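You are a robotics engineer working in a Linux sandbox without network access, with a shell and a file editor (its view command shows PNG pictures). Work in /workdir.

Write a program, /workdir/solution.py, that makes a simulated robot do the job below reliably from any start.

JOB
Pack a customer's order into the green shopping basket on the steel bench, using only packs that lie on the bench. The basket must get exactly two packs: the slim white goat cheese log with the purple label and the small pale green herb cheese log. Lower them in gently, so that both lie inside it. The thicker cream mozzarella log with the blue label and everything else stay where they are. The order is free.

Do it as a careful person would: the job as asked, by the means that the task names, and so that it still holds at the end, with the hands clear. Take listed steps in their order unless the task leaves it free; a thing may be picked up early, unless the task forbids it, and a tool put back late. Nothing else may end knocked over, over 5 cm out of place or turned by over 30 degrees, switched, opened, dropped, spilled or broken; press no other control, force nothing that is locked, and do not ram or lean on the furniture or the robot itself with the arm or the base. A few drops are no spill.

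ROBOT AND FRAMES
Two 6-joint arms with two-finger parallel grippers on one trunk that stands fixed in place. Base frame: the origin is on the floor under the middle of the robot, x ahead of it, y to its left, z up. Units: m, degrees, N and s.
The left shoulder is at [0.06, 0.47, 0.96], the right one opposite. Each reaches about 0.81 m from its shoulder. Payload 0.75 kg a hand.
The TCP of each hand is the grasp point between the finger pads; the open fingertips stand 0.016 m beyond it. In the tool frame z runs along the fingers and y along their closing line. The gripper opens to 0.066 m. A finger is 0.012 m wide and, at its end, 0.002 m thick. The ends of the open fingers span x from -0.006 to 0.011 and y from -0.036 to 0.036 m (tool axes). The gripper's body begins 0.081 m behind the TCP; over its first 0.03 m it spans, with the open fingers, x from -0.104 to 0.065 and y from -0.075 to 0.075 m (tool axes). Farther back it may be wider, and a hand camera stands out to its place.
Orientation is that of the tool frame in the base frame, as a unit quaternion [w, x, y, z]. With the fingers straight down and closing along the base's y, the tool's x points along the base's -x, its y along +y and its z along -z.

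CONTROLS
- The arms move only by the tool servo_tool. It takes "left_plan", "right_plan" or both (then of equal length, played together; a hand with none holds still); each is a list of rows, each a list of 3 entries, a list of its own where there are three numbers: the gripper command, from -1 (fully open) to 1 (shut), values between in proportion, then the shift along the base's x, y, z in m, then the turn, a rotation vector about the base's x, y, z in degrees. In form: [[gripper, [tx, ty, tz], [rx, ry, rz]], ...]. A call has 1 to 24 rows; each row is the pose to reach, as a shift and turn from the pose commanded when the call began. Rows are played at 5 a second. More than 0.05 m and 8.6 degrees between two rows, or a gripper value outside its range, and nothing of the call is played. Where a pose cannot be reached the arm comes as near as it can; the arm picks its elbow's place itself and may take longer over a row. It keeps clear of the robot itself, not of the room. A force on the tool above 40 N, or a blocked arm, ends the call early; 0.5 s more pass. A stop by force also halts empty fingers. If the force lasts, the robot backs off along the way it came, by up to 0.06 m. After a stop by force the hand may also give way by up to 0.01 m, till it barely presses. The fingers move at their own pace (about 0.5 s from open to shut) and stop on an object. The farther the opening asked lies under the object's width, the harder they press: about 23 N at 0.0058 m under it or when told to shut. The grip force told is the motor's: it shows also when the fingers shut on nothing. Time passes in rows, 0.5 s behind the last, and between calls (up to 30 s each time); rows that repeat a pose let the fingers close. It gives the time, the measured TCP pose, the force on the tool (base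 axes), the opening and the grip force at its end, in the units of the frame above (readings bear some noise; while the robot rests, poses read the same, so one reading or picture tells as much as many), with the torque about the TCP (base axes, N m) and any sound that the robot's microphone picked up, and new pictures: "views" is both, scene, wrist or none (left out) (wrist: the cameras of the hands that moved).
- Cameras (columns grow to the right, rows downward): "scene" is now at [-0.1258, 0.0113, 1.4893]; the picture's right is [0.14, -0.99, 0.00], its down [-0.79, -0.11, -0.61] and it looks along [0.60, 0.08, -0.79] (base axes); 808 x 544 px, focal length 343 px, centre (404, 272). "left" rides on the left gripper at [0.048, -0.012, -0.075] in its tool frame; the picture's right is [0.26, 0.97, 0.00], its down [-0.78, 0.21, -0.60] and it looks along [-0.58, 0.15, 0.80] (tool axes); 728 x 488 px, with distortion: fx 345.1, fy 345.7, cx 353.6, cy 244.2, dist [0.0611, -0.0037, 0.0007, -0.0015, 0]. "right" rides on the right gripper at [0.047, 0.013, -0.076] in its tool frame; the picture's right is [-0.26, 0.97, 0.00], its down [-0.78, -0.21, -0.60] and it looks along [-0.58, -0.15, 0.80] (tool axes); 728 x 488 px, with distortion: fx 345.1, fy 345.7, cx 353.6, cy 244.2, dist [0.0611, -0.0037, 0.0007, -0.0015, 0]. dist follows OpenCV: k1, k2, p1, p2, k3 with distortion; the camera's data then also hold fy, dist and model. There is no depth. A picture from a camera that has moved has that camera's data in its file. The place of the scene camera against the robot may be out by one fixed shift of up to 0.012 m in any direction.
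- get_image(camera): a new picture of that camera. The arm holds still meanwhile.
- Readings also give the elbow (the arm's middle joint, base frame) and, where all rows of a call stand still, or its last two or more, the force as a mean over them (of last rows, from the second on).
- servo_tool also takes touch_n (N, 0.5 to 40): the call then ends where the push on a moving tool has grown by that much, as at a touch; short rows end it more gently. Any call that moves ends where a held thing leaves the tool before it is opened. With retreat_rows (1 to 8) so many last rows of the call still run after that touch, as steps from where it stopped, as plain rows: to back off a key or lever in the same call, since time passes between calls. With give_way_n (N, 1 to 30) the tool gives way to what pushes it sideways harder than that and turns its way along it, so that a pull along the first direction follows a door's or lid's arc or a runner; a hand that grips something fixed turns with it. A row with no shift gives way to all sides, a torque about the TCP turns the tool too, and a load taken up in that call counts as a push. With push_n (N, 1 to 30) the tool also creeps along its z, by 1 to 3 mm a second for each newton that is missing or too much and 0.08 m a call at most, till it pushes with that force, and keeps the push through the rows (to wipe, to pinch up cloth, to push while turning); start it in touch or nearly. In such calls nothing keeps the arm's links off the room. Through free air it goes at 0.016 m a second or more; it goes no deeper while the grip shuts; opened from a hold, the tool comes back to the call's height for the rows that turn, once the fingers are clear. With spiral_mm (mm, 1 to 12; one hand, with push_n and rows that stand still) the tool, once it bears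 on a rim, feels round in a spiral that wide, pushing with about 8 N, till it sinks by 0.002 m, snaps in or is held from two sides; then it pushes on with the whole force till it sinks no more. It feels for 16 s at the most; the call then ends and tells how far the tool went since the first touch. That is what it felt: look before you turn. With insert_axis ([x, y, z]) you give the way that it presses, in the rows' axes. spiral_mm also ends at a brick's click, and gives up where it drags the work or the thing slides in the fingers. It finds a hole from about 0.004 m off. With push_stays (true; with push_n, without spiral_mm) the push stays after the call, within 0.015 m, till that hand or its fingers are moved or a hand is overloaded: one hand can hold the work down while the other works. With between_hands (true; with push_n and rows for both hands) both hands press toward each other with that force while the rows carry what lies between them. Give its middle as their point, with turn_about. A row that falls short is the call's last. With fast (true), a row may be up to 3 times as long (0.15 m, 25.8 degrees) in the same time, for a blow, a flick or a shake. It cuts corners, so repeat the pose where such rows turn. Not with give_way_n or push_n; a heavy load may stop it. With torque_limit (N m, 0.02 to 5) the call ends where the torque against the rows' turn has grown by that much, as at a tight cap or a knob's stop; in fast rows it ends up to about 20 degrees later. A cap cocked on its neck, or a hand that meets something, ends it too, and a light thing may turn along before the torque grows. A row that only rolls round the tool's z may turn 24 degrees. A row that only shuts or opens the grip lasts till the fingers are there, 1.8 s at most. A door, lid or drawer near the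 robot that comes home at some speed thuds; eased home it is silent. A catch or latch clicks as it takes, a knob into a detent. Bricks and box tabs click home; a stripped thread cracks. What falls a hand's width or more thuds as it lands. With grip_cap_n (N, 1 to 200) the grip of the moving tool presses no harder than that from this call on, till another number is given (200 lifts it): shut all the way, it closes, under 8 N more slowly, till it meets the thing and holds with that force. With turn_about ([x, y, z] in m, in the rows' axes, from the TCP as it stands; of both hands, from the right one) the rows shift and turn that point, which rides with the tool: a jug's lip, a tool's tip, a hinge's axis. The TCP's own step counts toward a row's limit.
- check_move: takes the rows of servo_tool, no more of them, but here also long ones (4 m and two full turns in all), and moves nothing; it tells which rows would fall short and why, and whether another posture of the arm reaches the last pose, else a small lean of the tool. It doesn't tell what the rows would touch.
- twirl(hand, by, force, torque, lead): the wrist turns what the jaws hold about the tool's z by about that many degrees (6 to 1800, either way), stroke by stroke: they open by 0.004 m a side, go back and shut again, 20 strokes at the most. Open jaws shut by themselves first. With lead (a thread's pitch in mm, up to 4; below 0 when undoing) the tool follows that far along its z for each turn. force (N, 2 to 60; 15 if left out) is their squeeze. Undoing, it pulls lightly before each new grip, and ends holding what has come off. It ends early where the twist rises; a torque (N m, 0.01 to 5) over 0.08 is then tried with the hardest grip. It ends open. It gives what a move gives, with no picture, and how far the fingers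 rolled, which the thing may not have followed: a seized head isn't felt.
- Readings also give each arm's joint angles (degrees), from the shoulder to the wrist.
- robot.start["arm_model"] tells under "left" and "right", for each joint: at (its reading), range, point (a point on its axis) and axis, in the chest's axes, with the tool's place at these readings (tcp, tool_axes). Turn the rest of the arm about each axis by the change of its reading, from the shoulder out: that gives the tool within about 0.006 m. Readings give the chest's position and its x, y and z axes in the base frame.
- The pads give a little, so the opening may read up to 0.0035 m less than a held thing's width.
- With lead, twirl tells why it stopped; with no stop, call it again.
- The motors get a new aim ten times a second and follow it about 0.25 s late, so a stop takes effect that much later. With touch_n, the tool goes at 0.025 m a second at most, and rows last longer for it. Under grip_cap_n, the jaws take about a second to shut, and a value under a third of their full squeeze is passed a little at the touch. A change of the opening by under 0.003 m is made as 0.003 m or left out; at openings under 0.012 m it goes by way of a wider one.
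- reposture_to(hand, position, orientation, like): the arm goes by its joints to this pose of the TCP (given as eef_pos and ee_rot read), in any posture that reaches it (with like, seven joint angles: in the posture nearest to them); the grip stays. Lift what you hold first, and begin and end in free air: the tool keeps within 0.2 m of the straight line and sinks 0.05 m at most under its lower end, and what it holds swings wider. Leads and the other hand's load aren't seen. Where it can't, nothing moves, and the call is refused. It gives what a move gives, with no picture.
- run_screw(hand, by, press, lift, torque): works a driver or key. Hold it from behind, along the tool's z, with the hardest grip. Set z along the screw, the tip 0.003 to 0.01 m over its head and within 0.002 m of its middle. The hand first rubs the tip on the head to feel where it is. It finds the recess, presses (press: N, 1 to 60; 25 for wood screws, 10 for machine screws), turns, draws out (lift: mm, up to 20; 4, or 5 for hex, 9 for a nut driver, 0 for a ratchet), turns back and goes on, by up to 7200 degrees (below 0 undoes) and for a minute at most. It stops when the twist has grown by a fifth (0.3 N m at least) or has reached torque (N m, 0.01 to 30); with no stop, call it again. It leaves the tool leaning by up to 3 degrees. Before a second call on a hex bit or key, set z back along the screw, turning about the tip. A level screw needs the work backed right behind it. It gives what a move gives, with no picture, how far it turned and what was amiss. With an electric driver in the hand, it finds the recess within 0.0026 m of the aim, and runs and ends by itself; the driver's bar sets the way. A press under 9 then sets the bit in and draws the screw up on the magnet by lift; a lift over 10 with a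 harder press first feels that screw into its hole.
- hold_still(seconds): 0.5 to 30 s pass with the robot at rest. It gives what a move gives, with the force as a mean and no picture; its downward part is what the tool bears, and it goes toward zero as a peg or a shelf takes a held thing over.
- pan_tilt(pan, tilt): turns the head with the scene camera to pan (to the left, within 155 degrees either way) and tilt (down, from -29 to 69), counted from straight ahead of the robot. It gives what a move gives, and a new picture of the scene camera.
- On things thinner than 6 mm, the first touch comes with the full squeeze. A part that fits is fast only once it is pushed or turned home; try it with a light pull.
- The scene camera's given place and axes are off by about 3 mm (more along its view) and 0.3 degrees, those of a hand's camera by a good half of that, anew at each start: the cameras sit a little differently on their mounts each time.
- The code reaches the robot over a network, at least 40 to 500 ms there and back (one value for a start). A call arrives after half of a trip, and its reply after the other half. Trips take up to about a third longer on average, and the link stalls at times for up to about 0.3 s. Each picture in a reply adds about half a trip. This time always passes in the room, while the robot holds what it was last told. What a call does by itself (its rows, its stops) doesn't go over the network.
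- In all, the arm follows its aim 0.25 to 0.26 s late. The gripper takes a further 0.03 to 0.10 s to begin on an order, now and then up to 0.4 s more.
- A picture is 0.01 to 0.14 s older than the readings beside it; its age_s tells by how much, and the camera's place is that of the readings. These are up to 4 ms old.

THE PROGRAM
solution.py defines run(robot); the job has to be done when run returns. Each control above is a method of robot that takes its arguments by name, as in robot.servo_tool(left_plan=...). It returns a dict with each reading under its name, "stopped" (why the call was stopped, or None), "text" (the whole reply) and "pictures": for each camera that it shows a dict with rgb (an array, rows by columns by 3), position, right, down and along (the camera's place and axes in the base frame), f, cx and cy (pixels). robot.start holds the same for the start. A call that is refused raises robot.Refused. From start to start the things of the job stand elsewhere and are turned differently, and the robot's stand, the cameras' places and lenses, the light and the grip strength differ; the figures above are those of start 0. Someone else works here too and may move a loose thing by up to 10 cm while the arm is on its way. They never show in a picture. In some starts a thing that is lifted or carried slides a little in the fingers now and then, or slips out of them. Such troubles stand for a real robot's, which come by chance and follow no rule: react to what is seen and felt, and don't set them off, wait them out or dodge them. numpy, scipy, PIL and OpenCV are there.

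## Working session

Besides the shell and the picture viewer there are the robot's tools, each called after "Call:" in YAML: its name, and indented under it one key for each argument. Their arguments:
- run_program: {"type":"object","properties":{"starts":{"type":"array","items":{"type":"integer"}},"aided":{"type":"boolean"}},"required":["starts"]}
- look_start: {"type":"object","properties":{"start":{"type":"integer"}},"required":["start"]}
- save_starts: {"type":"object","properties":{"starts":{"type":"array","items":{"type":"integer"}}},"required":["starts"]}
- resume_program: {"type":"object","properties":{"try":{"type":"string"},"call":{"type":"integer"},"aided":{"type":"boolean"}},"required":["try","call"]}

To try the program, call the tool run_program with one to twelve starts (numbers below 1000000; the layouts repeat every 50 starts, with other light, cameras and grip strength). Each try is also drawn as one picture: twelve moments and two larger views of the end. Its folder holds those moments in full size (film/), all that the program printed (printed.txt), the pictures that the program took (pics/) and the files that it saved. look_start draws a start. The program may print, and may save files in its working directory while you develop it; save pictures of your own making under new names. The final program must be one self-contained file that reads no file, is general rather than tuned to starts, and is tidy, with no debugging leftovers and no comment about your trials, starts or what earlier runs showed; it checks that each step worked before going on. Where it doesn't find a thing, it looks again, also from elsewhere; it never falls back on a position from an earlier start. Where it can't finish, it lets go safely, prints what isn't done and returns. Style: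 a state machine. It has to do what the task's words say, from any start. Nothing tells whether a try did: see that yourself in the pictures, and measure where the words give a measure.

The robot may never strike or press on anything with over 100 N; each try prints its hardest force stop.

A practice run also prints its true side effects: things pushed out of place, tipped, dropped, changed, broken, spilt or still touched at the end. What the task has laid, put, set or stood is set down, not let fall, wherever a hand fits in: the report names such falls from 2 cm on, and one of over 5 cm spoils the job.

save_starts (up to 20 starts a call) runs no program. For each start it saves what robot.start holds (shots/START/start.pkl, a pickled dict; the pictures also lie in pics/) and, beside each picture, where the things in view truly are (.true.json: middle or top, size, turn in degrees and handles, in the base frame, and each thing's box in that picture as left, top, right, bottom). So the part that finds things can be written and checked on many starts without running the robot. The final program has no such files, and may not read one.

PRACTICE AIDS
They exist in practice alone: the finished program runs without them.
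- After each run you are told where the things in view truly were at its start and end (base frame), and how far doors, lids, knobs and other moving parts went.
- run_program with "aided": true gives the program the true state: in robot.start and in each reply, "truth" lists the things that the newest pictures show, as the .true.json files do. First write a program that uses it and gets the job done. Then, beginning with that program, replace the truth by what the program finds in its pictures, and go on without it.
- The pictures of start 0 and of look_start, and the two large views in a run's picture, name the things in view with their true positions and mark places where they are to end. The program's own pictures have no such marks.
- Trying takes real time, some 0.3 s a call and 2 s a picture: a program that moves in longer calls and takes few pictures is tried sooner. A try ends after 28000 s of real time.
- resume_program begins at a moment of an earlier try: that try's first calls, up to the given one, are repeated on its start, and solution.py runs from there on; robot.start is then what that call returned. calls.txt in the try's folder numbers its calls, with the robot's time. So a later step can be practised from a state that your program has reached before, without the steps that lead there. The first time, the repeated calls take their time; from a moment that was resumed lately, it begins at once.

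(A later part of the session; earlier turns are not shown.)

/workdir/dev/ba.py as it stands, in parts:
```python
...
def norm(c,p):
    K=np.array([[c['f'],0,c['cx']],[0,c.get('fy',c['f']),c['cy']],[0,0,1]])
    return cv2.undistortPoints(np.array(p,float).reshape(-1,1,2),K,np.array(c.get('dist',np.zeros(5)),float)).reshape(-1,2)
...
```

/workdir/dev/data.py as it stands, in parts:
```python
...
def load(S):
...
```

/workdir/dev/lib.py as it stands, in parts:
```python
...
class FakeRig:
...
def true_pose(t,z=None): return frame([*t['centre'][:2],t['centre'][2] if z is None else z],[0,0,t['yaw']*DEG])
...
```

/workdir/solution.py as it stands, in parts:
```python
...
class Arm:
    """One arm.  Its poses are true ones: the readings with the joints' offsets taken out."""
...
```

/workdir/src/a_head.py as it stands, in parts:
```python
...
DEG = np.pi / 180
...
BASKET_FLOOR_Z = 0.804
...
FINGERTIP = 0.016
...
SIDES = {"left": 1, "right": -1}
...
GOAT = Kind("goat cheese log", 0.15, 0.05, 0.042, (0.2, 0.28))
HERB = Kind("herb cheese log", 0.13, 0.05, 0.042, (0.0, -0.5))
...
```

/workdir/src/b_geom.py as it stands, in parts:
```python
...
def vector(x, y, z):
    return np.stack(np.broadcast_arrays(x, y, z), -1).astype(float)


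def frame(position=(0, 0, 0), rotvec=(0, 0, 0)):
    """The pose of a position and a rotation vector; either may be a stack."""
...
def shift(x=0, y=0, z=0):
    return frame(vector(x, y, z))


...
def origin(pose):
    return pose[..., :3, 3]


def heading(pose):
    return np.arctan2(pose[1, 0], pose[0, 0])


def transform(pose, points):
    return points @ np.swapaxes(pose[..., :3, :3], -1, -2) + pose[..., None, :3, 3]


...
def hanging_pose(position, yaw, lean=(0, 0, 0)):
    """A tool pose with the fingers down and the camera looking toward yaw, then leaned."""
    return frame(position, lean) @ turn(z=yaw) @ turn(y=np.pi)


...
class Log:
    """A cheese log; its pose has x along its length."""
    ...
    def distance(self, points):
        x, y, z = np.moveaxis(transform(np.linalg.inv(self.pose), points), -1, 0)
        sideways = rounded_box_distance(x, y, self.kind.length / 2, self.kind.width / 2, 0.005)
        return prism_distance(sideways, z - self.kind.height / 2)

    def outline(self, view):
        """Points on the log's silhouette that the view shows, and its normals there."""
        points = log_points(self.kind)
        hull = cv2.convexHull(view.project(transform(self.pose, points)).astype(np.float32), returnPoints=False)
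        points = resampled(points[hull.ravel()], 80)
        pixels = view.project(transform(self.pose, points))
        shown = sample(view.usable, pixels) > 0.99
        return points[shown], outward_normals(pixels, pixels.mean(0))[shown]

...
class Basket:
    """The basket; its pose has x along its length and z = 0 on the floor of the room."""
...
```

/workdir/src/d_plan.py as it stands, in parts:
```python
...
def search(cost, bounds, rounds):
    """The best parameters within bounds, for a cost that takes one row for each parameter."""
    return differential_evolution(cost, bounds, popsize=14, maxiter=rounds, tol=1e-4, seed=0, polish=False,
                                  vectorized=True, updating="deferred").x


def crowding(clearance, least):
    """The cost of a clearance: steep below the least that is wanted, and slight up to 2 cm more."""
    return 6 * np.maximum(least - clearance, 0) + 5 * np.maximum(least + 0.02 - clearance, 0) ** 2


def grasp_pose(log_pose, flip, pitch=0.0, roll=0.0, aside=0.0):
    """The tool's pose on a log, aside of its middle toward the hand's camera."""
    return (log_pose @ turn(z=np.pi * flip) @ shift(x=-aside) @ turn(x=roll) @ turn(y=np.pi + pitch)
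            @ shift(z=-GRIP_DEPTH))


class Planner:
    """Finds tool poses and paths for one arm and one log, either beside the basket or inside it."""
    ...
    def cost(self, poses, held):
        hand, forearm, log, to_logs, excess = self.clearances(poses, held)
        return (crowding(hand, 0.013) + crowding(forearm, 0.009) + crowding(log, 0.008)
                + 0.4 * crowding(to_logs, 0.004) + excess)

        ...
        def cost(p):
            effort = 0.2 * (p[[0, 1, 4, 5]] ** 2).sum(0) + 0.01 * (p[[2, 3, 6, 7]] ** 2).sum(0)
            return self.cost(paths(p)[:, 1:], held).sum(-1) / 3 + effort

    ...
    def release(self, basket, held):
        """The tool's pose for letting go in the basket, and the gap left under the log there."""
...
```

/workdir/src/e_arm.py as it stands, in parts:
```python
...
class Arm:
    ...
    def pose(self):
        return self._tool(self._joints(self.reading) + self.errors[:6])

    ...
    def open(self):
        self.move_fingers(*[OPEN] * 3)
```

```bash
cd /workdir && cat src/c3_logs.py src/d_plan.py src/e_arm.py
```

```text
def log_placements(view, kind, floor_z, low, high):
    """Rough poses of log-like outlines on a level floor, with their middles within bounds."""
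    def stencil(along, across, _):
        distance = rounded_box_distance(along, across, kind.length / 2, kind.width / 2 + 0.002, 0.008)
        middle = np.maximum(rounded_box_distance(along, across, 0.025, kind.width / 2, 0.005), 0)
        return band(distance, 0, 0.007) - band(distance, 0.017, 0.008), 1.5 * band(middle, 0, 0.015)

    radius = 0.105
    fine = level_grid(np.subtract(low, radius), np.add(high, radius), 0.0015, floor_z + kind.height / 2)
    pixels = view.project(fine)
    usable = sample(view.usable, pixels)
    busy = cv2.dilate(sample(view.busy, pixels), np.ones((3, 3))) * usable + 0.3 * (1 - usable)
    label = sample(view.labels[kind], pixels) * usable
    return best_placements(fine[::2, ::2], [busy[::2, ::2], label[::2, ::2]], stencil, radius, 8)


@dataclass
class Sighting:
    """A log fitted to a view, with the evidence for it."""
    log: Log
    outline: float          # how well edges confirm each of its sides
    pale: float             # the shares of its silhouette that look like bare wrapper,
    own: float              # like its own label
    foreign: float          # and like another log's label

    @classmethod
    def near(cls, log, view, spread=LOG_SPREAD):
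        log = fitted(log, [view], spread, (0.016, 0.012, 0.008, 0.006, 0.004))
        edges = Edges(view, log, 0.005)
        x, y = edges.points[:, 0] / (log.kind.length / 2 - 0.004), edges.points[:, 1]
        sides = [x > 1, x < -1, (np.abs(x) < 1) & (y > 0), (np.abs(x) < 1) & (y < 0)]
        outline = np.prod([edges.strength[side].mean() if side.sum() >= 5 else 0.25 for side in sides]) ** 0.25
        mask = np.zeros(view.clear.shape, np.uint8)
        pixels = view.project(transform(log.pose, log_points(log.kind) * 0.92))
        cv2.fillConvexPoly(mask, cv2.convexHull(np.round(pixels).astype(np.int32)), 1)
        mask = (mask > 0) & view.clear
        labels = {kind: view.labels[kind][mask].sum() / (mask.sum() + 50) for kind in KINDS}
        own = labels.pop(log.kind)
        return cls(log, outline, view.pale[mask].sum() / (mask.sum() + 50), own, max(labels.values()))

    @property
    def labelled(self):
        return self.own > 0.015 and self.own > 4 * self.foreign

    @property
    def rating(self):
        """Above zero where the evidence is enough."""
        if self.pale < 0.6 or self.foreign > max(0.008, self.own / 4):
            return self.outline - 1
        return self.outline - (0.33 if self.labelled else 0.41)


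def find_log(view, kind, floor_z, low, high, expected=None):
    """The best sighting of a log on a level floor with its middle within bounds, or None."""
    poses = log_placements(view, kind, floor_z, low, high) + ([] if expected is None else [expected])
    sightings = [Sighting.near(Log(kind, pose), view) for pose in poses]
    for sighting in sorted(sightings, key=lambda s: -s.rating)[:2]:
        sightings += [Sighting.near(Log(kind, sighting.log.pose @ shift(x=along)), view) for along in (-0.025, 0.025)]
    return max((s for s in sightings if s.rating > 0), key=lambda s: s.rating, default=None)


# ------------------------------------------------------------------------------------- planning

def search(cost, bounds, rounds):
    """The best parameters within bounds, for a cost that takes one row for each parameter."""
    return differential_evolution(cost, bounds, popsize=14, maxiter=rounds, tol=1e-4, seed=0, polish=False,
                                  vectorized=True, updating="deferred").x


def crowding(clearance, least):
    """The cost of a clearance: steep below the least that is wanted, and slight up to 2 cm more."""
    return 6 * np.maximum(least - clearance, 0) + 5 * np.maximum(least + 0.02 - clearance, 0) ** 2


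def grasp_pose(log_pose, flip, pitch=0.0, roll=0.0, aside=0.0):
    """The tool's pose on a log, aside of its middle toward the hand's camera."""
    return (log_pose @ turn(z=np.pi * flip) @ shift(x=-aside) @ turn(x=roll) @ turn(y=np.pi + pitch)
            @ shift(z=-GRIP_DEPTH))


class Planner:
    """Finds tool poses and paths for one arm and one log, either beside the basket or inside it."""

    def __init__(self, arm, kind, room, neighbours=()):
        self.arm, self.kind, self.room, self.neighbours = arm, kind, room, neighbours
        half = np.array([kind.length, kind.width, kind.height / 2]) / 2
        self.log_points = edge_points([(-half, half)], 0.05)

    def clearances(self, poses, held):
        """Those of hand, forearm and held log to the basket, that to other logs, and the joints' excess."""
        hand, forearm, excess = self.arm.body_points(poses)
        log = transform(poses @ held, self.log_points)
        to_logs = np.min([other.distance(np.concatenate([hand, log], -2)).min(-1) for other in self.neighbours]
                         + [np.ones_like(excess)], axis=0)
        return self.room(hand).min(-1), self.room(forearm).min(-1), self.room(log).min(-1), to_logs, excess

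    def cost(self, poses, held):
        hand, forearm, log, to_logs, excess = self.clearances(poses, held)
        return (crowding(hand, 0.013) + crowding(forearm, 0.009) + crowding(log, 0.008)
                + 0.4 * crowding(to_logs, 0.004) + excess)

    def is_clear(self, poses, held):
        hand, forearm, _, _, excess = self.clearances(poses, held)
        return min(hand.min(), forearm.min()) > 0.003 and excess.max() < 0.05

    def way_out(self, start, held):
        """A bowed path from a low pose up to carrying height."""
        share = np.linspace(0, 1, 13)[:, None]

        def paths(p):
            straight, bow = p[:4].T[..., None, :], p[4:].T[..., None, :]
            x, y, lean_x, lean_y = np.moveaxis(share * straight + 4 * share * (1 - share) * bow, -1, 0)
            return displaced(start, vector(x, y, share[:, 0] * (CARRY_Z - start[2, 3])), vector(lean_x, lean_y, 0))

        def cost(p):
            effort = 0.2 * (p[[0, 1, 4, 5]] ** 2).sum(0) + 0.01 * (p[[2, 3, 6, 7]] ** 2).sum(0)
            return self.cost(paths(p)[:, 1:], held).sum(-1) / 3 + effort

        bounds = [(-0.12, 0.12)] * 2 + [(-0.7, 0.7)] * 2 + [(-0.03, 0.03)] * 2 + [(-0.2, 0.2)] * 2
        return paths(search(cost, bounds, 30))

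    def grasp(self, log_pose, aside):
        """The tool's pose in the log's frame that leaves the hand most room."""
        flip, pitch, roll = np.array(list(product((0, 1), np.arange(-40, 41, 5) * DEG, np.arange(-12, 13, 3) * DEG))).T
        grasps = grasp_pose(np.eye(4), flip, pitch, roll, aside)
        poses, held = log_pose @ grasps, np.linalg.inv(grasps)
        twist = solve_joints(self.arm.shoulder, poses)[0][:, 5]
        cost = (self.cost(poses, held) + self.cost(poses @ shift(z=-HOVER), held)
                + 0.04 * pitch ** 2 + 0.4 * roll ** 2 + 0.0003 * twist ** 2)
        return grasps[np.argmin(cost)]

    def release(self, basket, held):
        """The tool's pose for letting go in the basket, and the gap left under the log there."""
        def poses(p):
            x, y, yaw, lean_x, lean_y, gap = p
            middle = origin(basket.pose @ shift(x, y, BASKET_FLOOR_Z + self.kind.height / 2 + gap))
            return hanging_pose(middle, yaw, vector(lean_x, lean_y, 0)) @ frame(-origin(held))

        def cost(p):
            tool = poses(p)
            log = tool @ held
            askew = 0.03 * log[:, 2, 0] ** 2 + 0.08 * log[:, 2, 1] ** 2
            tips = transform(tool, vector(0, (-0.036, 0.036), FINGERTIP))[..., 2].min(-1)
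            stretch = np.linalg.norm(origin(tool) - self.arm.shoulder, axis=-1)
            return (self.cost(tool, held) + p[5] + askew + 0.02 * stretch
                    + 6 * np.maximum(BASKET_FLOOR_Z + 0.002 - tips, 0))

        best = search(cost, [(-0.14, 0.14), (-0.08, 0.08), (-np.pi, np.pi), (-0.5, 0.5), (-0.5, 0.5), (0, 0.09)], 90)
        return poses(best), best[5]


def plan_look(arm, target, room):
    """A tool pose at carrying height from which the hand's camera sees a spot well, between the fingers."""
    def poses(p):
        return hanging_pose(vector(*p[:3]), p[3], vector(p[4], p[5], 0))

    def cost(p):
        tool = poses(p)
        camera = tool @ arm.mount
        sight = target - origin(camera)
        distance = np.linalg.norm(sight, axis=-1)
        off_aim = 1 - (camera[:, :3, :3] @ BEST_SIGHT * sight).sum(-1) / distance
        blocked = crowding(room(target - np.linspace(0.1, 1, 20)[:, None] * sight[:, None]).min(-1), 0.04)
        joints, excess = solve_joints(arm.shoulder, tool)
        return (3 * off_aim + 0.3 * distance + 0.2 * sight[:, 2] / distance + 0.2 * blocked + 2 * excess
                + 0.03 * (p[4] ** 2 + p[5] ** 2) + 0.002 * joints[:, 5] ** 2)

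    bounds = [(0.2, 0.55), (target[1] - 0.25, target[1] + 0.25), (CARRY_Z, 1.25), (-np.pi, np.pi)] + [(-0.6, 0.6)] * 2
    return poses(search(cost, bounds, 50))


def plan_meeting(giver, taker, held):
    """The pose of a log, above the basket's rim, at which two hands can face each other on it."""
    def poses(p):
        x, y, z, yaw, tilt, roll = p
        return shift(x, y, z) @ turn(z=yaw) @ turn(x=-giver.sign * np.pi / 2 + tilt) @ turn(z=roll)

    def cost(p):
        log = poses(p)
        total = 0.05 * log[:, 2, 0] ** 2 + 0.05 * p[4] ** 2 + 0.1 * p[2]
        for arm, tool in (giver, log @ np.linalg.inv(held)), (taker, facing_grasp(log, held)):
            for standoff in 0, STANDOFF:
                pose = tool @ shift(z=-standoff)
                hand, forearm, excess = arm.body_points(pose)
                joints = solve_joints(arm.shoulder, pose)[0]
                lowest = np.minimum(hand[..., 2].min(-1), forearm[..., 2].min(-1))
                total = (total + excess + crowding(lowest - BASKET_TOP_Z, 0.04)
                         + 0.002 * ((joints - (JOINT_LOW + JOINT_HIGH) / 2) ** 2 * (0, 1, 1, 1, 4, 0.5)).sum(-1))
        return total

    bounds = [(0.28, 0.5), (-0.1, 0.1), (1.14, 1.3), (-0.5, 0.5), (-0.4, 0.4), (-np.pi, np.pi)]
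    return poses(search(cost, bounds, 50))


def facing_grasp(log_pose, held):
    """The pose of a second hand on the log's underside, back to back with the fingers that hold it."""
    holder = np.linalg.inv(held)
    toward_camera = np.sign(holder[0, 0])
    along = holder[0, 3] - toward_camera * HANDS_APART
    return grasp_pose(log_pose @ shift(x=along) @ turn(x=np.pi), flip=toward_camera < 0)


# ---------------------------------------------------------------------------------------- robot

class Rig:
    """The robot's controls, and the newest of its readings."""

    def __init__(self, robot):
        self.robot, self.reply = robot, dict(robot.start)

    def call(self, control, **arguments):
        reply = getattr(self.robot, control)(**arguments)
        self.reply.update(reply)
        return reply


class Head:
    """The scene camera's carrier.  Its errors are a shift and a turn in the base's axes."""
    spread = np.r_[[0.007] * 3, [0.3 * DEG] * 3]

    def __init__(self, rig):
        self.rig, self.errors = rig, np.zeros(6)

    @staticmethod
    def camera_pose(view, errors):
        return displaced(view.given, errors[:3], errors[3:])

    @staticmethod
    def clear_pixels(view):
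        return np.ones(view.rgb.shape[:2], bool)

    def look(self, **pan_and_tilt):
        reply = self.rig.call("pan_tilt", **pan_and_tilt) if pan_and_tilt else self.rig.call("get_image", camera="scene")
        return View(reply["pictures"]["scene"], self)


class Arm:
    """One arm.  Its poses are true ones: the readings with the joints' offsets taken out.

    Its errors are those six offsets, then the shift and the turn of its camera on the mount.
    """
    spread = np.r_[np.array([1.2, 1.2, 1.2, 4, 2, 2]) * DEG, [0.0015] * 3, [0.2 * DEG] * 3]

    def __init__(self, rig, side):
        self.rig, self.side, self.sign = rig, side, SIDES[side]
        self.shoulder = np.add(rig.reply["arm_model"][side]["point"][1], rig.reply["chest position"])
        self.errors = np.zeros(12)
        self.reading = self.command = self._read()
        self.mount = np.linalg.inv(self.reading) @ View(rig.reply["pictures"][side], self).given
        self.grip = OPEN

    def _read(self):
        w, x, y, z = self.rig.reply[self.side + "_ee_rot"]
        return frame(self.rig.reply[self.side + "_eef_pos"], Rotation.from_quat([x, y, z, w]).as_rotvec())

    def _joints(self, poses):
        return solve_joints(self.shoulder, poses)[0]

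    def _tool(self, joints):
        return link_frames(self.shoulder, joints)[1]

    @property
    def pose(self):
        return self._tool(self._joints(self.reading) + self.errors[:6])

    @property
    def opening(self):
        return self.rig.reply[self.side + "_width"]

    @property
    def holds(self):
        return self.grip == SHUT and HELD_OPENING[0] < self.opening < HELD_OPENING[1]

    def camera_pose(self, view, errors):
        tool = self._tool(self._joints(view.given @ np.linalg.inv(self.mount)) + errors[:6])
        return tool @ self.mount @ frame(errors[6:9], errors[9:])

    def clear_pixels(self, view):
        clear = np.ones(view.rgb.shape[:2], np.uint8)
        for sign in -1, 1:
            corners = view.project((FINGER_WEDGE + (0, view.opening / 2, 0)) * (1, sign, 1), self.mount)
            cv2.fillConvexPoly(clear, cv2.convexHull(corners.astype(np.int32)), 0)
        return clear > 0

    def body_points(self, poses):
        """Points on the hand and on the forearm at tool poses, and the joints' excess there."""
        joints, excess = solve_joints(self.shoulder, poses)
        forearm = link_frames(self.shoulder, joints)[0]
        return transform(poses, HAND_POINTS), transform(forearm, FOREARM_POINTS), excess

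    def look(self):
        view = View(self.rig.call("get_image", camera=self.side)["pictures"][self.side], self, self.opening)
        self.reading = view.given @ np.linalg.inv(self.mount)
        return view

    def follow(self, path, speed=0.15, **options):
        """Move the tool from where it is through a path of poses; tells why it stopped, or None."""
        commands = self._tool(self._leading(np.vstack([self._joints(self.reading), self._joints(path) - self.errors[:6]])))
        steps, turns = np.diff(origin(commands), axis=0), rotation_between(commands[:-1], commands[1:])
        rows_per_step = np.maximum(np.linalg.norm(steps, axis=1) / (speed / 5),
                                   np.linalg.norm(turns, axis=1) / min(7.5 * DEG, speed)) + 1e-6
        run = np.r_[0, np.cumsum(rows_per_step)]
        count = int(np.ceil(run[-1])) + 2
        pace = np.minimum(np.minimum(np.arange(1, count + 1), np.arange(count, 0, -1)), 3)
        spots = np.interp(np.cumsum(pace) / pace.sum() * run[-1], run, np.arange(len(run)))
        index = np.minimum(spots.astype(int), len(steps) - 1)
        share = (spots - index)[:, None]
        rows = displaced(commands[index], share * steps[index], share * turns[index])
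        self.command = commands[0]
        for chunk in np.array_split(rows, int(np.ceil(count / 24))):
            if stopped := self._play(chunk, **options):
                return stopped
        return None

    def _leading(self, joints):
        """The joint commands for a path: friction makes each lead the joint the way it turns."""
        lead = np.clip(self._joints(self.command) - joints[0], 2.5 * LEAD_DOWN, 2.5 * LEAD_UP)
        low, high = np.minimum(LEAD_DOWN, lead), np.maximum(LEAD_UP, lead)
        commands = [joints[0] + lead]
        for start, end in zip(joints, joints[1:]):
            for spot in np.linspace(start, end, 7)[1:]:
                lead = np.clip(lead + (end - start), low, high)
                commands.append(spot + lead)
        return np.array(commands)

    def _play(self, poses, **options):
        shifts = origin(poses) - origin(self.command)
        turns = rotation_between(self.command, poses) / DEG
        plan = [[self.grip, a.tolist(), b.tolist()] for a, b in zip(shifts, turns)]
        stopped = self.rig.call("servo_tool", **{self.side + "_plan": plan}, **options)["stopped"]
        self.reading = self._read()
        if not stopped and np.linalg.norm(origin(self.reading) - origin(poses[-1])) > 0.045:
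            stopped = "the arm fell short"
        self.command = self.reading if stopped else poses[-1]
        return stopped

    def step_to(self, pose, speed=0.06, **options):
        """Go to a pose in a straight line."""
        return self.follow(straight_path(self.pose, pose, 6)[1:], speed, **options)

    def swing_to(self, pose, speed=0.2):
        """Go to a pose by the joints, through free air, without sagging on the way."""
        path = self._tool(np.linspace(self._joints(self.pose), self._joints(pose), 17))
        heights = origin(path)[:, 2]
        sag = np.maximum(np.linspace(heights[0], heights[-1], 17) - heights, 0)
        return self.follow(displaced(path, vector(0, 0, sag))[1:], speed)

    def settle_at(self, pose, tolerance=0.002):
        """Take up what the tool still lacks of a pose close by."""
        for _ in range(3):
            if np.linalg.norm(origin(self.pose) - origin(pose)) < tolerance or self.step_to(pose, 0.04):
                return

    def move_fingers(self, *grips):
        """Play one row for each gripper command, with the tool at rest."""
        plan = [[grip, [0, 0, 0], [0, 0, 0]] for grip in grips]
        stopped = self.rig.call("servo_tool", **{self.side + "_plan": plan}, grip_cap_n=GRIP_N)["stopped"]
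        self.grip, self.reading = grips[-1], self._read()
        self.command = self.reading if stopped else self.command

    def shut(self):
        self.move_fingers(*[SHUT] * 7)

    def open(self):
        self.move_fingers(*[OPEN] * 3)
```

```bash
cd /workdir && cat dev/lib.py dev/data.py dev/cal_cache.py dev/t_plan.py dev/rec.py dev/vz.py dev/c1.py dev/t_logs.py; ls runs; cat shots/0/*.true.json | head -c 3000; ls shots/0 shots/0/pics
```

```text
# loads the solution's parts into this namespace, for offline work
import sys, glob, os; sys.path.insert(0,'/workdir/dev')
from data import *; from vz import tile
for _f in sorted(glob.glob('/workdir/src/*.py')): exec(compile(open(_f).read(),_f,'exec'))
class FakeRig:
    def __init__(s,reply): s.reply=reply
def draw(im,view,P,col,closed=True,s=1,pose=None):
    px=view.project(np.asarray(P,float),pose)
    if closed: px=np.vstack([px,px[:1]])
    for a,b in zip(px[:-1],px[1:]):
        if max(np.abs(a).max(),np.abs(b).max())<3000: cv2.line(im,tuple(np.round(((a+.5)*s-.5)*16).astype(int)),tuple(np.round(((b+.5)*s-.5)*16).astype(int)),col,1,cv2.LINE_AA,4)
def true_pose(t,z=None): return frame([*t['centre'][:2],t['centre'][2] if z is None else z],[0,0,t['yaw']*DEG])
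np.set_printoptions(precision=3,suppress=True,linewidth=170)
import pickle, glob, cv2, numpy as np, json
def dec(d):
    d=dict(d); d['pictures']={c:dict(p,rgb=cv2.imdecode(p['rgb'],cv2.IMREAD_UNCHANGED)) for c,p in d.get('pictures',{}).items()}
    return d
def rundir(S):
    return sorted(glob.glob(f'/workdir/runs/00[78]_start{S}'))[-1]
def load(S):
    log=pickle.load(open(rundir(S)+'/log.pkl','rb'))
    out={'start':dec(log[0][2]),'station':{'left':[],'right':[]},'near':{'left':[],'right':[]},'scene':[]}
    for i,(n,kw,d) in enumerate(log):
        if n=='pan_tilt': out['scene'].append(dec(d))
        if n=='note':
            r=dec(log[i+1][2])
            if kw['tag']=='scene': out['scene'].append(r)
            else: out[kw['tag']][kw['side']].append(r)
    return out
def truth(d,name):
    for th in d['truth']:
        if th['name']==name: return th
exec(open('/workdir/dev/lib.py').read())
def setup(S,st=range(8),fresh=False):
    D=load(S); rig=FakeRig(D['start']); head=Head(rig); arms={s:Arm(rig,s) for s in SIDES}
    V={s:[View(D['station'][s][i]['pictures'][s],arms[s]) for i in st] for s in SIDES}
    N={s:[View(r['pictures'][s],arms[s]) for r in D['near'][s]] for s in SIDES}
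    SV=[View(r['pictures']['scene'],head) for r in D['scene']]
    f=f'/tmp/cal_{S}_{"".join(map(str,st))}.pkl'
    if os.path.exists(f) and not fresh: head.errors,arms['left'].errors,arms['right'].errors=pickle.load(open(f,'rb'))
    else:
        setup.out=calibrate([SV[0]]+V['left']+V['right'],find_basket(SV[0])); pickle.dump((head.errors,arms['left'].errors,arms['right'].errors),open(f,'wb'))
    return D,head,arms,V,N,SV
exec(open('/workdir/dev/lib.py').read())
import time
for S in eval(sys.argv[1]):
    st=pickle.load(open(f'/workdir/shots/{S}/start.pkl','rb')); T={t['name']:t for t in json.load(open(f'/workdir/shots/{S}/pics/000_scene.true.json'))['things']}
    b=Basket(true_pose(T['shopping basket'],0)); rig=FakeRig(st); arms={s:Arm(rig,s) for s in SIDES}
    held=np.linalg.inv(grasp_pose(np.eye(4),0)); t=time.time(); o=[]
    def rel(s,k,nb):
        p=Planner(arms[s],k,b.room_inside,nb); pose,gap=p.release(b,held); L=pose@held
        return Log(k,L),'%s%s %2.0f(p%2.0f r%2.0f c%s)'%(s[0],k.name[0],gap*1e3,np.degrees(np.arcsin(abs(L[2,0]))),np.degrees(np.arcsin(abs(L[2,1]))),','.join('%.0f'%min(c*1e3,99) for c in p.clearances(pose,held)[:4]))
    g,a=rel('left',GOAT,[]); o+=[a,rel('right',HERB,[g])[1],'|']
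    h,a=rel('right',HERB,[]); o+=[a,rel('left',GOAT,[h])[1],rel('right',GOAT,[h])[1]]
    print('%2d'%S,origin(b.pose)[:2],'%4.0f'%(heading(b.pose)/DEG),*o,'%.0fs'%(time.time()-t),flush=True)


# ---- development recorder (not part of the solution)
import pickle as _pickle, zlib as _zlib
class Recorder:
    def __init__(self, robot):
        self._r = robot; self.start = robot.start; self.Refused = robot.Refused; self.log = [('start', {}, self._slim(robot.start))]
    def _slim(self, d):
        d = dict(d); d['pictures'] = {c: dict(p, rgb=cv2.imencode('.png', p['rgb'], [cv2.IMWRITE_PNG_COMPRESSION, 1])[1]) for c, p in d.get('pictures', {}).items()}
        return d
    def __getattr__(self, name):
        def f(**kw):
            d = getattr(self._r, name)(**kw); self.log.append((name, kw, self._slim(d))); return d
        return f
    def note(self, tag, **kw): self.log.append(('note', dict(kw, tag=tag), None))
    def save(self): _pickle.dump(self.log, open('log.pkl', 'wb'))
def truth(d, name):
    for th in d['truth']:
        if th['name'] == name: return th
import numpy as np, cv2, pickle, json
from scipy.spatial.transform import Rotation as Rot
def proj(cam,P):
    P=np.atleast_2d(P)-np.array(cam['position'])
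    x=P@np.array(cam['right']);y=P@np.array(cam['down']);z=P@np.array(cam['along'])
    x=x/z;y=y/z
    if 'dist' in cam:
        k1,k2,p1,p2,k3=cam['dist'];r=x*x+y*y;g=1+r*(k1+r*(k2+r*k3))
        x,y=x*g+2*p1*x*y+p2*(r+2*x*x),y*g+p1*(r+2*y*y)+2*p2*x*y
    return np.stack([cam['f']*x+cam['cx'],cam.get('fy',cam['f'])*y+cam['cy']],1)
def poly(im,cam,P,col,closed=True,s=1):
    P=np.array(P,float); 
    if closed: P=np.vstack([P,P[:1]])
    Q=np.vstack([np.linspace(a,b,8) for a,b in zip(P[:-1],P[1:])])
    cv2.polylines(im,[np.round(((proj(cam,Q)+.5)*s-.5)*16).astype(np.int32)],False,col,1,cv2.LINE_AA,4)
def rect(c,yaw,l,w,z):
    a=np.radians(yaw);u=np.array([np.cos(a),np.sin(a),0]);v=np.array([-np.sin(a),np.cos(a),0]);c=np.array([c[0],c[1],z])
    return [c+u*l/2*i+v*w/2*j for i,j in((1,1),(1,-1),(-1,-1),(-1,1))]
def tile(ims,n,path,scale=1):
    ims=[cv2.resize(i,None,fx=scale,fy=scale,interpolation=cv2.INTER_AREA) if scale!=1 else i for i in ims]
    h=max(i.shape[0] for i in ims);w=max(i.shape[1] for i in ims)
    M=np.zeros((h*((len(ims)+n-1)//n),w*n,3),np.uint8)
    for k,i in enumerate(ims):
        if i.ndim==2: i=np.dstack([i]*3)
        M[k//n*h:k//n*h+i.shape[0],k%n*w:k%n*w+i.shape[1]]=i
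    cv2.imwrite(path,M[...,::-1])
def q2R(q): return Rot.from_quat([q[1],q[2],q[3],q[0]]).as_matrix()
class Rig:
    def __init__(s, robot): s.robot, s.reply = robot, robot.start
    def call(s, name, **kw):
        s.reply = getattr(s.robot, name)(**kw); return s.reply
STATIONS = ((0.30,0.47,1.16,0,0,0),(0.22,0.38,1.13,0,0,0),(0.25,0.52,1.00,-10,0,0),(0.42,0.55,1.08,-25,0,0),(0.42,0.42,1.16,-65,-10,0),(0.26,0.30,1.20,-45,-15,-15),(0.33,0.16,1.20,-35,-15,-15),(0.24,0.36,1.16,-15,10,-10))
def run(robot):
    rec = Recorder(robot); rig = Rig(rec)
    try:
        arms = {s: Arm(rig, s) for s in SIDES}
        rig.call('pan_tilt', pan=0, tilt=47)
        t = truth(rig.reply, 'shopping basket'); basket = Basket(frame([*t['centre'][:2], 0], [0, 0, t['yaw']*DEG]))
        for side, name, kind in (('right', 'herb log pack', HERB), ('left', 'goat log pack', GOAT)):
            arm = arms[side]; s = arm.sign
            for x, y, z, yaw, lx, ly in STATIONS:
                st = arm.swing_to(hanging_pose((x, s*y, z), s*yaw*DEG, (s*lx*DEG, ly*DEG, 0)), speed=0.2)
                if st: print(side, st)
                rec.note('station', side=side); rig.call('get_image', camera=side)
            rec.note('scene'); rig.call('get_image', camera='scene')
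            t = truth(rig.reply, name) or truth(robot.start, name); log = Log(kind, frame(t['centre'], [0, 0, t['yaw']*DEG]))
            pl = Planner(arm, lambda P: basket.room_outside(P) - 0.012, [], kind)
            o = plan_grasp(pl, log, 0.005); g = grasp_pose(log.pose, *o, 0.005); held = np.linalg.inv(g) @ log.pose
            path = pl.way_out(g @ shift(z=-0.055), held)
            print(side, o[0], o[1:]/DEG, np.round([c.min() for c in pl.clearances(path, held)], 3))
            arm.swing_to(path[-1])
            for i, j in ((12, 7), (7, 3), (3, 0)):
                st = arm.follow(path[j:i+1][::-1], speed=0.1)
                if st: print(side, st)
                rec.note('near', side=side); rig.call('get_image', camera=side)
            arm.follow(path); arm.swing_to(hanging_pose((0.22, s*0.55, 1.16), 0), speed=0.2)
        rec.note('scene'); rig.call('get_image', camera='scene')
    finally: rec.save()
exec(open('/workdir/dev/cal_cache.py').read())
NAMES={'goat log pack':GOAT,'herb log pack':HERB,'mozzarella log pack':MOZZARELLA}
def items(S):
    D,head,arms,V,N,SV=setup(S)
    known={t['name']:t for d in (D['scene'][0],*D['station']['right'],*D['station']['left'])[::-1] for t in d['truth']}
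    seq=[D['start'],D['scene'][0],*D['station']['right'],D['scene'][1],*D['near']['right'],*D['station']['left'],D['scene'][2],*D['near']['left'],D['scene'][3]]
    def T(d):
        i=[k for k,x in enumerate(seq) if x is d][0]; o={}
        for k in sorted(range(len(seq)),key=lambda k:-abs(k-i+.1)): o.update({t['name']:t for t in seq[k]['truth']})
        return o
    yield 'scene','left',SV[0],T(D['scene'][0])
    yield 'scene','right',SV[0],T(D['scene'][0])
    for s in SIDES:
        for i,v in enumerate(V[s]): yield f'st{i}',s,v,T(D['station'][s][i])
        for i,v in enumerate(N[s]): yield f'near{i}',s,v,T(D['near'][s][i])
def yawerr(a,b): return abs((heading(a)-heading(b)+np.pi/2)%np.pi-np.pi/2)/DEG
if __name__=='__main__':
  out=[]
  for S in eval(sys.argv[1]):
    for tag,s,v,T in items(S):
        kind=GOAT if s=='left' else HERB; lo,hi=((0.24,0.1),(0.7,0.7)) if s=='left' else ((0.24,-0.75),(0.7,-0.1))
        for rank,c in enumerate(log_candidates(v,kind,BENCH_Z,lo,hi)):
            lab='none'; e=None
            for n,t in T.items():
                if n in NAMES and np.linalg.norm(origin(c.pose)[:2]-t['centre'][:2])<0.035 and yawerr(c.pose,true_pose(t))<25: lab=n.split()[0]; e=np.r_[origin(np.linalg.inv(true_pose(t))@c.pose)[:2]*1e3,yawerr(c.pose,true_pose(t))]
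            col=wrapper_shares(c,v)
            out.append(dict(S=S,tag=tag,side=s,rank=rank,lab=lab,e=e,sup=outline_rating(c,v),n=len(c.outline(v)[0]),col=col,pose=c.pose))
        t=T.get(kind.name.split()[0]+' log pack')
        out.append(dict(S=S,tag=tag,side=s,rank=-1,lab='truth',n=len(Log(kind,true_pose(t)).outline(v)[0]) if t else 0))
  pickle.dump(out,open(sys.argv[2],'wb'))
002_start0
003_start10
003_start4
004_start11
005_start0
006_start0
007_start0
007_start1
007_start2
007_start3
008_start10
008_start11
008_start4
008_start5
008_start6
008_start7
008_start8
008_start9
shots/0:
pics
start.pkl

shots/0/pics:
000_left.json
000_left.png
000_left.true.json
000_right.json
000_right.png
000_right.true.json
000_scene.json
000_scene.png
000_scene.true.jsoncat: 'shots/0/*.true.json': No such file or directory
```

View /workdir/start0/pics/000_scene.png

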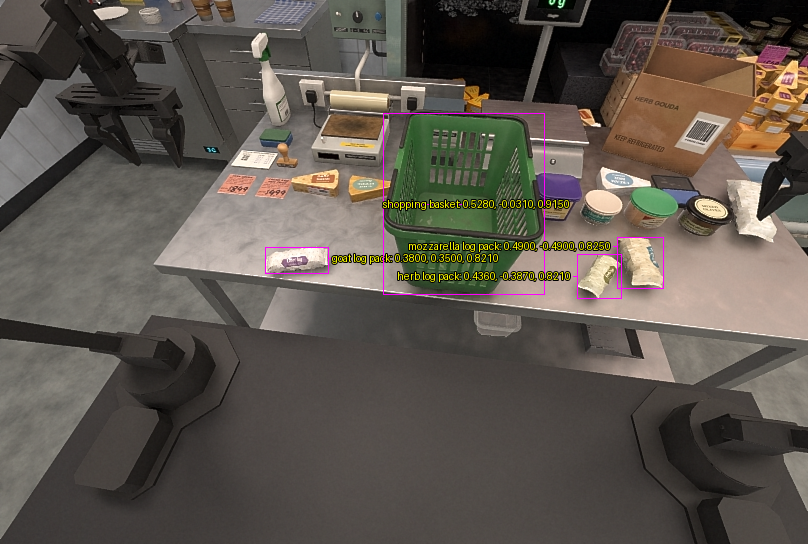

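```bash
cd /workdir && cat > /tmp/ls.py <<'E'
exec(open('/workdir/dev/lib.py').read())
for S in range(20):
    T={t['name']:t for t in json.load(open(f'/workdir/shots/{S}/pics/000_scene.true.json'))['things']}
    print(S,*['%s %.3f %.3f %4.0f |'%(n[:4],*T[n]['centre'][:2],T[n]['yaw']) for n in ('shopping basket','goat log pack','herb log pack','mozzarella log pack') if n in T])
print(T)
E
python3 /tmp/ls.py; python3 dev/t_plan.py "[0,2,3,5,6]"
```

```text
0 shop 0.528 -0.031 -179 | goat 0.380 0.350  -73 | herb 0.436 -0.387  -34 | mozz 0.490 -0.490    0 |
1 shop 0.420 -0.020  -90 | goat 0.378 0.313   63 | herb 0.339 -0.388 -159 | mozz 0.390 -0.490    0 |
2 shop 0.420 0.030  -90 | goat 0.353 0.396  129 | herb 0.414 -0.287   85 | mozz 0.390 -0.440    0 |
3 shop 0.420 -0.070  -90 | goat 0.297 0.282  103 | herb 0.443 -0.402  -79 | mozz 0.390 -0.540    0 |
4 shop 0.470 -0.020  -90 | goat 0.415 0.363  143 | herb 0.475 -0.302  -25 | mozz 0.440 -0.490    0 |
5 shop 0.451 0.021    2 | goat 0.415 0.471   10 | herb 0.383 -0.269  -11 | mozz 0.390 -0.440    0 |
6 shop 0.432 -0.025    0 | goat 0.428 0.331 -148 | herb 0.490 -0.258   34 | mozz 0.440 -0.440    0 |
7 shop 0.420 -0.020  -90 | goat 0.343 0.288   24 | herb 0.396 -0.320  179 | mozz 0.390 -0.490    0 |
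8 shop 0.420 -0.020  -90 | goat 0.364 0.363  -57 | herb 0.419 -0.387    7 | mozz 0.390 -0.490    0 |
9 shop 0.470 -0.070  -90 | goat 0.396 0.233 -165 | herb 0.463 -0.398   50 |
10 shop 0.470 -0.020  -90 | goat 0.500 0.329  -88 | herb 0.379 -0.357  -82 | mozz 0.440 -0.490    0 |
11 shop 0.445 -0.111    3 | goat 0.357 0.267   58 | herb 0.420 -0.412    5 | mozz 0.390 -0.540    0 |
12 shop 0.470 -0.020  -90 | goat 0.424 0.301   43 | herb 0.486 -0.359   81 | mozz 0.440 -0.490    0 |
13 shop 0.420 0.030  -90 | goat 0.377 0.317   23 | herb 0.333 -0.294   28 | mozz 0.390 -0.440    0 |
14 shop 0.470 -0.070  -90 | goat 0.442 0.231  -10 | herb 0.320 -0.371  104 |
15 shop 0.441 -0.041    3 | goat 0.400 0.349   57 | herb 0.439 -0.310   31 | mozz 0.390 -0.490    0 |
16 shop 0.470 -0.020  -90 | goat 0.406 0.390   40 | herb 0.396 -0.332  -83 | mozz 0.440 -0.490    0 |
17 shop 0.420 -0.020  -90 | goat 0.367 0.427   67 | herb 0.441 -0.319  -41 | mozz 0.390 -0.490    0 |
18 shop 0.406 -0.048  176 | goat 0.427 0.311   44 | herb 0.286 -0.317   24 | mozz 0.390 -0.490    0 |
19 shop 0.425 -0.010 -177 | goat 0.377 0.473 -177 | herb 0.305 -0.277    7 | mozz 0.390 -0.440    0 |
{'goat log pack': {'name': 'goat log pack', 'centre': [0.377, 0.473, 0.821], 'size': [0.15, 0.05, 0.042], 'yaw': -177.0, 'tilt': 0, 'foot_top_z': [0.8, 0.842], 'box': [228, 275, 271, 323]}, 'shopping basket': {'name': 'shopping basket', 'centre': [0.425, -0.01, 0.915], 'size': [0.43, 0.3, 0.23], 'yaw': -177.0, 'tilt': 0, 'foot_top_z': [0.8, 1.03], 'box': [362, 183, 537, 371]}, 'herb log pack': {'name': 'herb log pack', 'centre': [0.305, -0.277, 0.821], 'size': [0.13, 0.05, 0.042], 'yaw': 7.0, 'tilt': 0, 'foot_top_z': [0.8, 0.842], 'box': [538, 330, 580, 384]}, 'mozzarella log pack': {'name': 'mozzarella log pack', 'centre':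 [0.39, -0.44, 0.825], 'size': [0.15, 0.064, 0.05], 'yaw': 0.0, 'tilt': 0, 'foot_top_z': [0.8, 0.85], 'box': [600, 304, 651, 361]}, 'tub lid': {'name': 'tub lid', 'centre': [0.575, -0.25, 0.885], 'size': [0.112, 0.104, 0.01], 'yaw': -90.0, 'tilt': 0, 'foot_top_z': [0.88, 0.89], 'box': [520, 237, 561, 267]}, 'grated parmesan tub': {'name': 'grated parmesan tub', 'centre': [0.58, -0.51, 0.831], 'size': [0.108, 0.108, 0.062], 'yaw': -80.0, 'tilt': 0, 'foot_top_z': [0.8, 0.862], 'box': [606, 264, 650, 293]}, 'herb feta tub': {'name': 'herb feta tub', 'centre': [0.57, -0.38, 0.826], 'size': [0.09, 0.09, 0.053], 'yaw': -90.0, 'tilt': 0, 'foot_top_z': [0.8, 0.853], 'box': [561, 267, 595, 289]}, 'fresh cut baby swiss wedge': {'name': 'fresh cut baby swiss wedge', 'centre': [0.578, 0.441, 0.818], 'size': [0.14, 0.095, 0.036], 'yaw': -80.0, 'tilt': 0, 'foot_top_z': [0.8, 0.836], 'box': [265, 233, 317, 261]}}
 0 [ 0.528 -0.031] -179 lg 35(p 9 r 8 c13,9,8,99) rh 35(p21 r 3 c18,10,62,4) | rh 12(p 3 r 4 c18,9,19,99) lg 43(p12 r 4 c17,9,18,4) rg 50(p 1 r 0 c25,29,22,4) 2s
 2 [0.42 0.03]  -90 lg  0(p 0 r 1 c32,25,27,99) rh  0(p 3 r 3 c30,15,26,16) | rh  0(p 1 r 1 c32,15,29,99) lg  0(p 1 r 0 c32,25,27,31) rg 37(p 2 r 0 c39,25,46,4) 2s
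 3 [ 0.42 -0.07]  -90 lg 12(p 5 r 2 c16,9,18,99) rh  0(p 0 r 0 c32,32,27,67) | rh  0(p 0 r 0 c32,32,27,99) lg 13(p 5 r 2 c17,9,20,50) rg  0(p 4 r 2 c34,24,37,9) 1s
 5 [0.451 0.021]    2 lg  0(p 5 r 1 c32,19,26,99) rh 35(p 4 r 3 c25,24,21,4) | rh  7(p 5 r 1 c14,9,27,99) lg  7(p14 r 5 c18,9,49,4) rg 43(p 1 r 2 c29,19,20,4) 1s
 6 [ 0.432 -0.025]    0 lg  5(p12 r 2 c28,9,39,99) rh 33(p10 r 5 c17,21,21,4) | rh  0(p 0 r 2 c31,24,28,99) lg 37(p 0 r 2 c25,22,26,4) rg  0(p14 r 7 c16,9,32,5) 2s
```

```bash
cd /workdir && python3 - <<'E'
import re
s=open('src/d_plan.py').read()
a=s.index('    def release(self, basket, held):'); b=s.index('def plan_look')
s=s[:a].rstrip()+'''


def plan_releases(basket, loads, packed):
    """How to lay logs into the basket in turn: the cost of it all, and the tool's pose for the first.

    A load is an arm, a kind of log, and that log's pose in the tool's frame.
    """
    def outcome(p):
        lying, total, tools = list(packed), 0, []
        for (arm, kind, held), (x, y, yaw, lean_x, lean_y, gap) in zip(loads, np.split(p, len(loads))):
            spot = origin(basket.pose @ shift(x, y, BASKET_FLOOR_Z + kind.height / 2))
            tool = hanging_pose(spot + vector(0, 0, gap), yaw, vector(lean_x, lean_y, 0)) @ frame(-origin(held))
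            log = tool @ held
            landed = Log(kind, frame(spot, vector(0, 0, heading(log))))
            tips = transform(tool, vector(0, (-0.036, 0.036), FINGERTIP))[..., 2].min(-1)
            total = (total + Planner(arm, kind, basket.room_inside, lying).cost(tool, held)
                     + sum(crowding(landed.gap_to(other), 0.006) for other in lying)
                     + gap + 30 * gap ** 2 + 0.03 * log[..., 2, 0] ** 2 + 0.08 * log[..., 2, 1] ** 2
                     + 6 * np.maximum(BASKET_FLOOR_Z + 0.002 - tips, 0)
                     + 0.02 * np.linalg.norm(origin(tool) - arm.shoulder, axis=-1))
            lying.append(landed)
            tools.append(tool)
        outcome.dbg = lying, tools
        return total, tools[0]

    bounds = [(-0.14, 0.14), (-0.08, 0.08), (-np.pi, np.pi), (-0.5, 0.5), (-0.5, 0.5), (0, 0.07)] * len(loads)
    r = outcome(search(lambda p: outcome(p)[0], bounds, ROUNDS * len(loads)))
    plan_releases.dbg = outcome.dbg
    return r


'''+s[b:]
s=s.replace('''popsize=14, maxiter=rounds, tol=1e-4, seed=0, polish=False,''','''maxiter=rounds, tol=1e-4, polish=False, **DEKW,''')
s=s.replace('def search(','ROUNDS=90; DEKW=dict(popsize=14,seed=0)\ndef search(')
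open('src/d_plan.py','w').write(s)
s=open('src/b_geom.py').read()
s=s.replace("np.arctan2(pose[1, 0], pose[0, 0])","np.arctan2(pose[..., 1, 0], pose[..., 0, 0])")
s=s.replace('''    def outline(self, view):
        """Points on the log's silh''','''    def gap_to(self, other):
        """The room between two logs that lie on one floor."""
        spine = vector(np.linspace(-1, 1, 9) * (self.kind.length / 2 - 0.018), 0, 0)
        return other.distance(transform(self.pose, spine)).min(-1) - self.kind.width / 2

    def outline(self, view):
        """Points on the log's silh''')
open('src/b_geom.py','w').write(s)
E
cat > dev/t_plan.py <<'E'
exec(open('/workdir/dev/lib.py').read())
import time
if len(sys.argv)>2: exec(sys.argv[2])
for S in eval(sys.argv[1]):
    st=pickle.load(open(f'/workdir/shots/{S}/start.pkl','rb')); T={t['name']:t for t in json.load(open(f'/workdir/shots/{S}/pics/000_scene.true.json'))['things']}
    b=Basket(true_pose(T['shopping basket'],0)); rig=FakeRig(st); arms={s[0]:Arm(rig,s) for s in SIDES}
    held=np.linalg.inv(grasp_pose(np.eye(4),0)); t=time.time(); o=[]
    for opt in ('lg rh','rh lg','rg rh','rh rg'):
        loads=[(arms[w[0]],GOAT if w[1]=='g' else HERB,held) for w in opt.split()]
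        c,_=plan_releases(b,loads,[]); ly,tools=plan_releases.dbg
        o.append('%s %3.0f:'%(opt,c*1e3)+','.join('%2.0f'%(((tl@held)[2,3]-.825)*1e3) for tl in tools)+' |')
    print('%2d'%S,origin(b.pose)[:2],'%4.0f'%(heading(b.pose)/DEG),*o,'%.0fs'%(time.time()-t),flush=True)
E
export OMP_NUM_THREADS=1 OPENBLAS_NUM_THREADS=1
(python3 dev/t_plan.py "[0,5,6,9,11,15]" > /tmp/a.txt &
python3 dev/t_plan.py "[0,5,6,9,11,15]" "DEKW=dict(popsize=10,seed=0,strategy='currenttobest1bin',recombination=0.9,mutation=(.4,.9)); ROUNDS=120" > /tmp/b.txt; wait); cat /tmp/a.txt; echo; cat /tmp/b.txt
```

```text
 0 [ 0.528 -0.031] -179 lg rh 152:37,19 | rh lg 140:17,34 | rg rh  95:19,16 | rh rg  89:18,14 | 9s
 5 [0.451 0.021]    2 lg rh  46: 0, 8 | rh lg  54:10, 0 | rg rh  86:15,17 | rh rg  84:13,16 | 9s
 6 [ 0.432 -0.025]    0 lg rh  38: 4, 0 | rh lg  54: 0,13 | rg rh  29: 0, 0 | rh rg  29: 0, 0 | 9s
 9 [ 0.47 -0.07]  -90 lg rh  79:27, 0 | rh lg  81: 1,27 | rg rh  26: 0, 0 | rh rg  26: 0, 0 | 9s
11 [ 0.445 -0.111]    3 lg rh 138:45, 0 | rh lg 138: 0,45 | rg rh  22: 0, 0 | rh rg  21: 0, 0 | 9s
15 [ 0.441 -0.041]    3 lg rh  57:16, 0 | rh lg  58: 0,16 | rg rh  26: 0, 0 | rh rg  26: 0, 0 | 9s

 0 [ 0.528 -0.031] -179 lg rh 149:34,20 | rh lg 138:17,34 | rg rh 116:12,29 | rh rg  90:19,15 | 7s
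 5 [0.451 0.021]    2 lg rh  45: 0, 9 | rh lg  45: 9, 0 | rg rh  77:13,14 | rh rg  77:12,14 | 8s
 6 [ 0.432 -0.025]    0 lg rh  49: 8, 0 | rh lg  37: 0, 3 | rg rh  27: 0, 0 | rh rg  28: 0, 0 | 7s
 9 [ 0.47 -0.07]  -90 lg rh  79:27, 0 | rh lg  80: 0,27 | rg rh  26: 0, 0 | rh rg  26: 0, 0 | 7s
11 [ 0.445 -0.111]    3 lg rh 138:45, 0 | rh lg 138: 0,45 | rg rh  22: 0, 0 | rh rg  21: 0, 0 | 7s
15 [ 0.441 -0.041]    3 lg rh  74:20, 1 | rh lg  76: 0,24 | rg rh  26: 0, 0 | rh rg  26: 0, 0 | 7s
```

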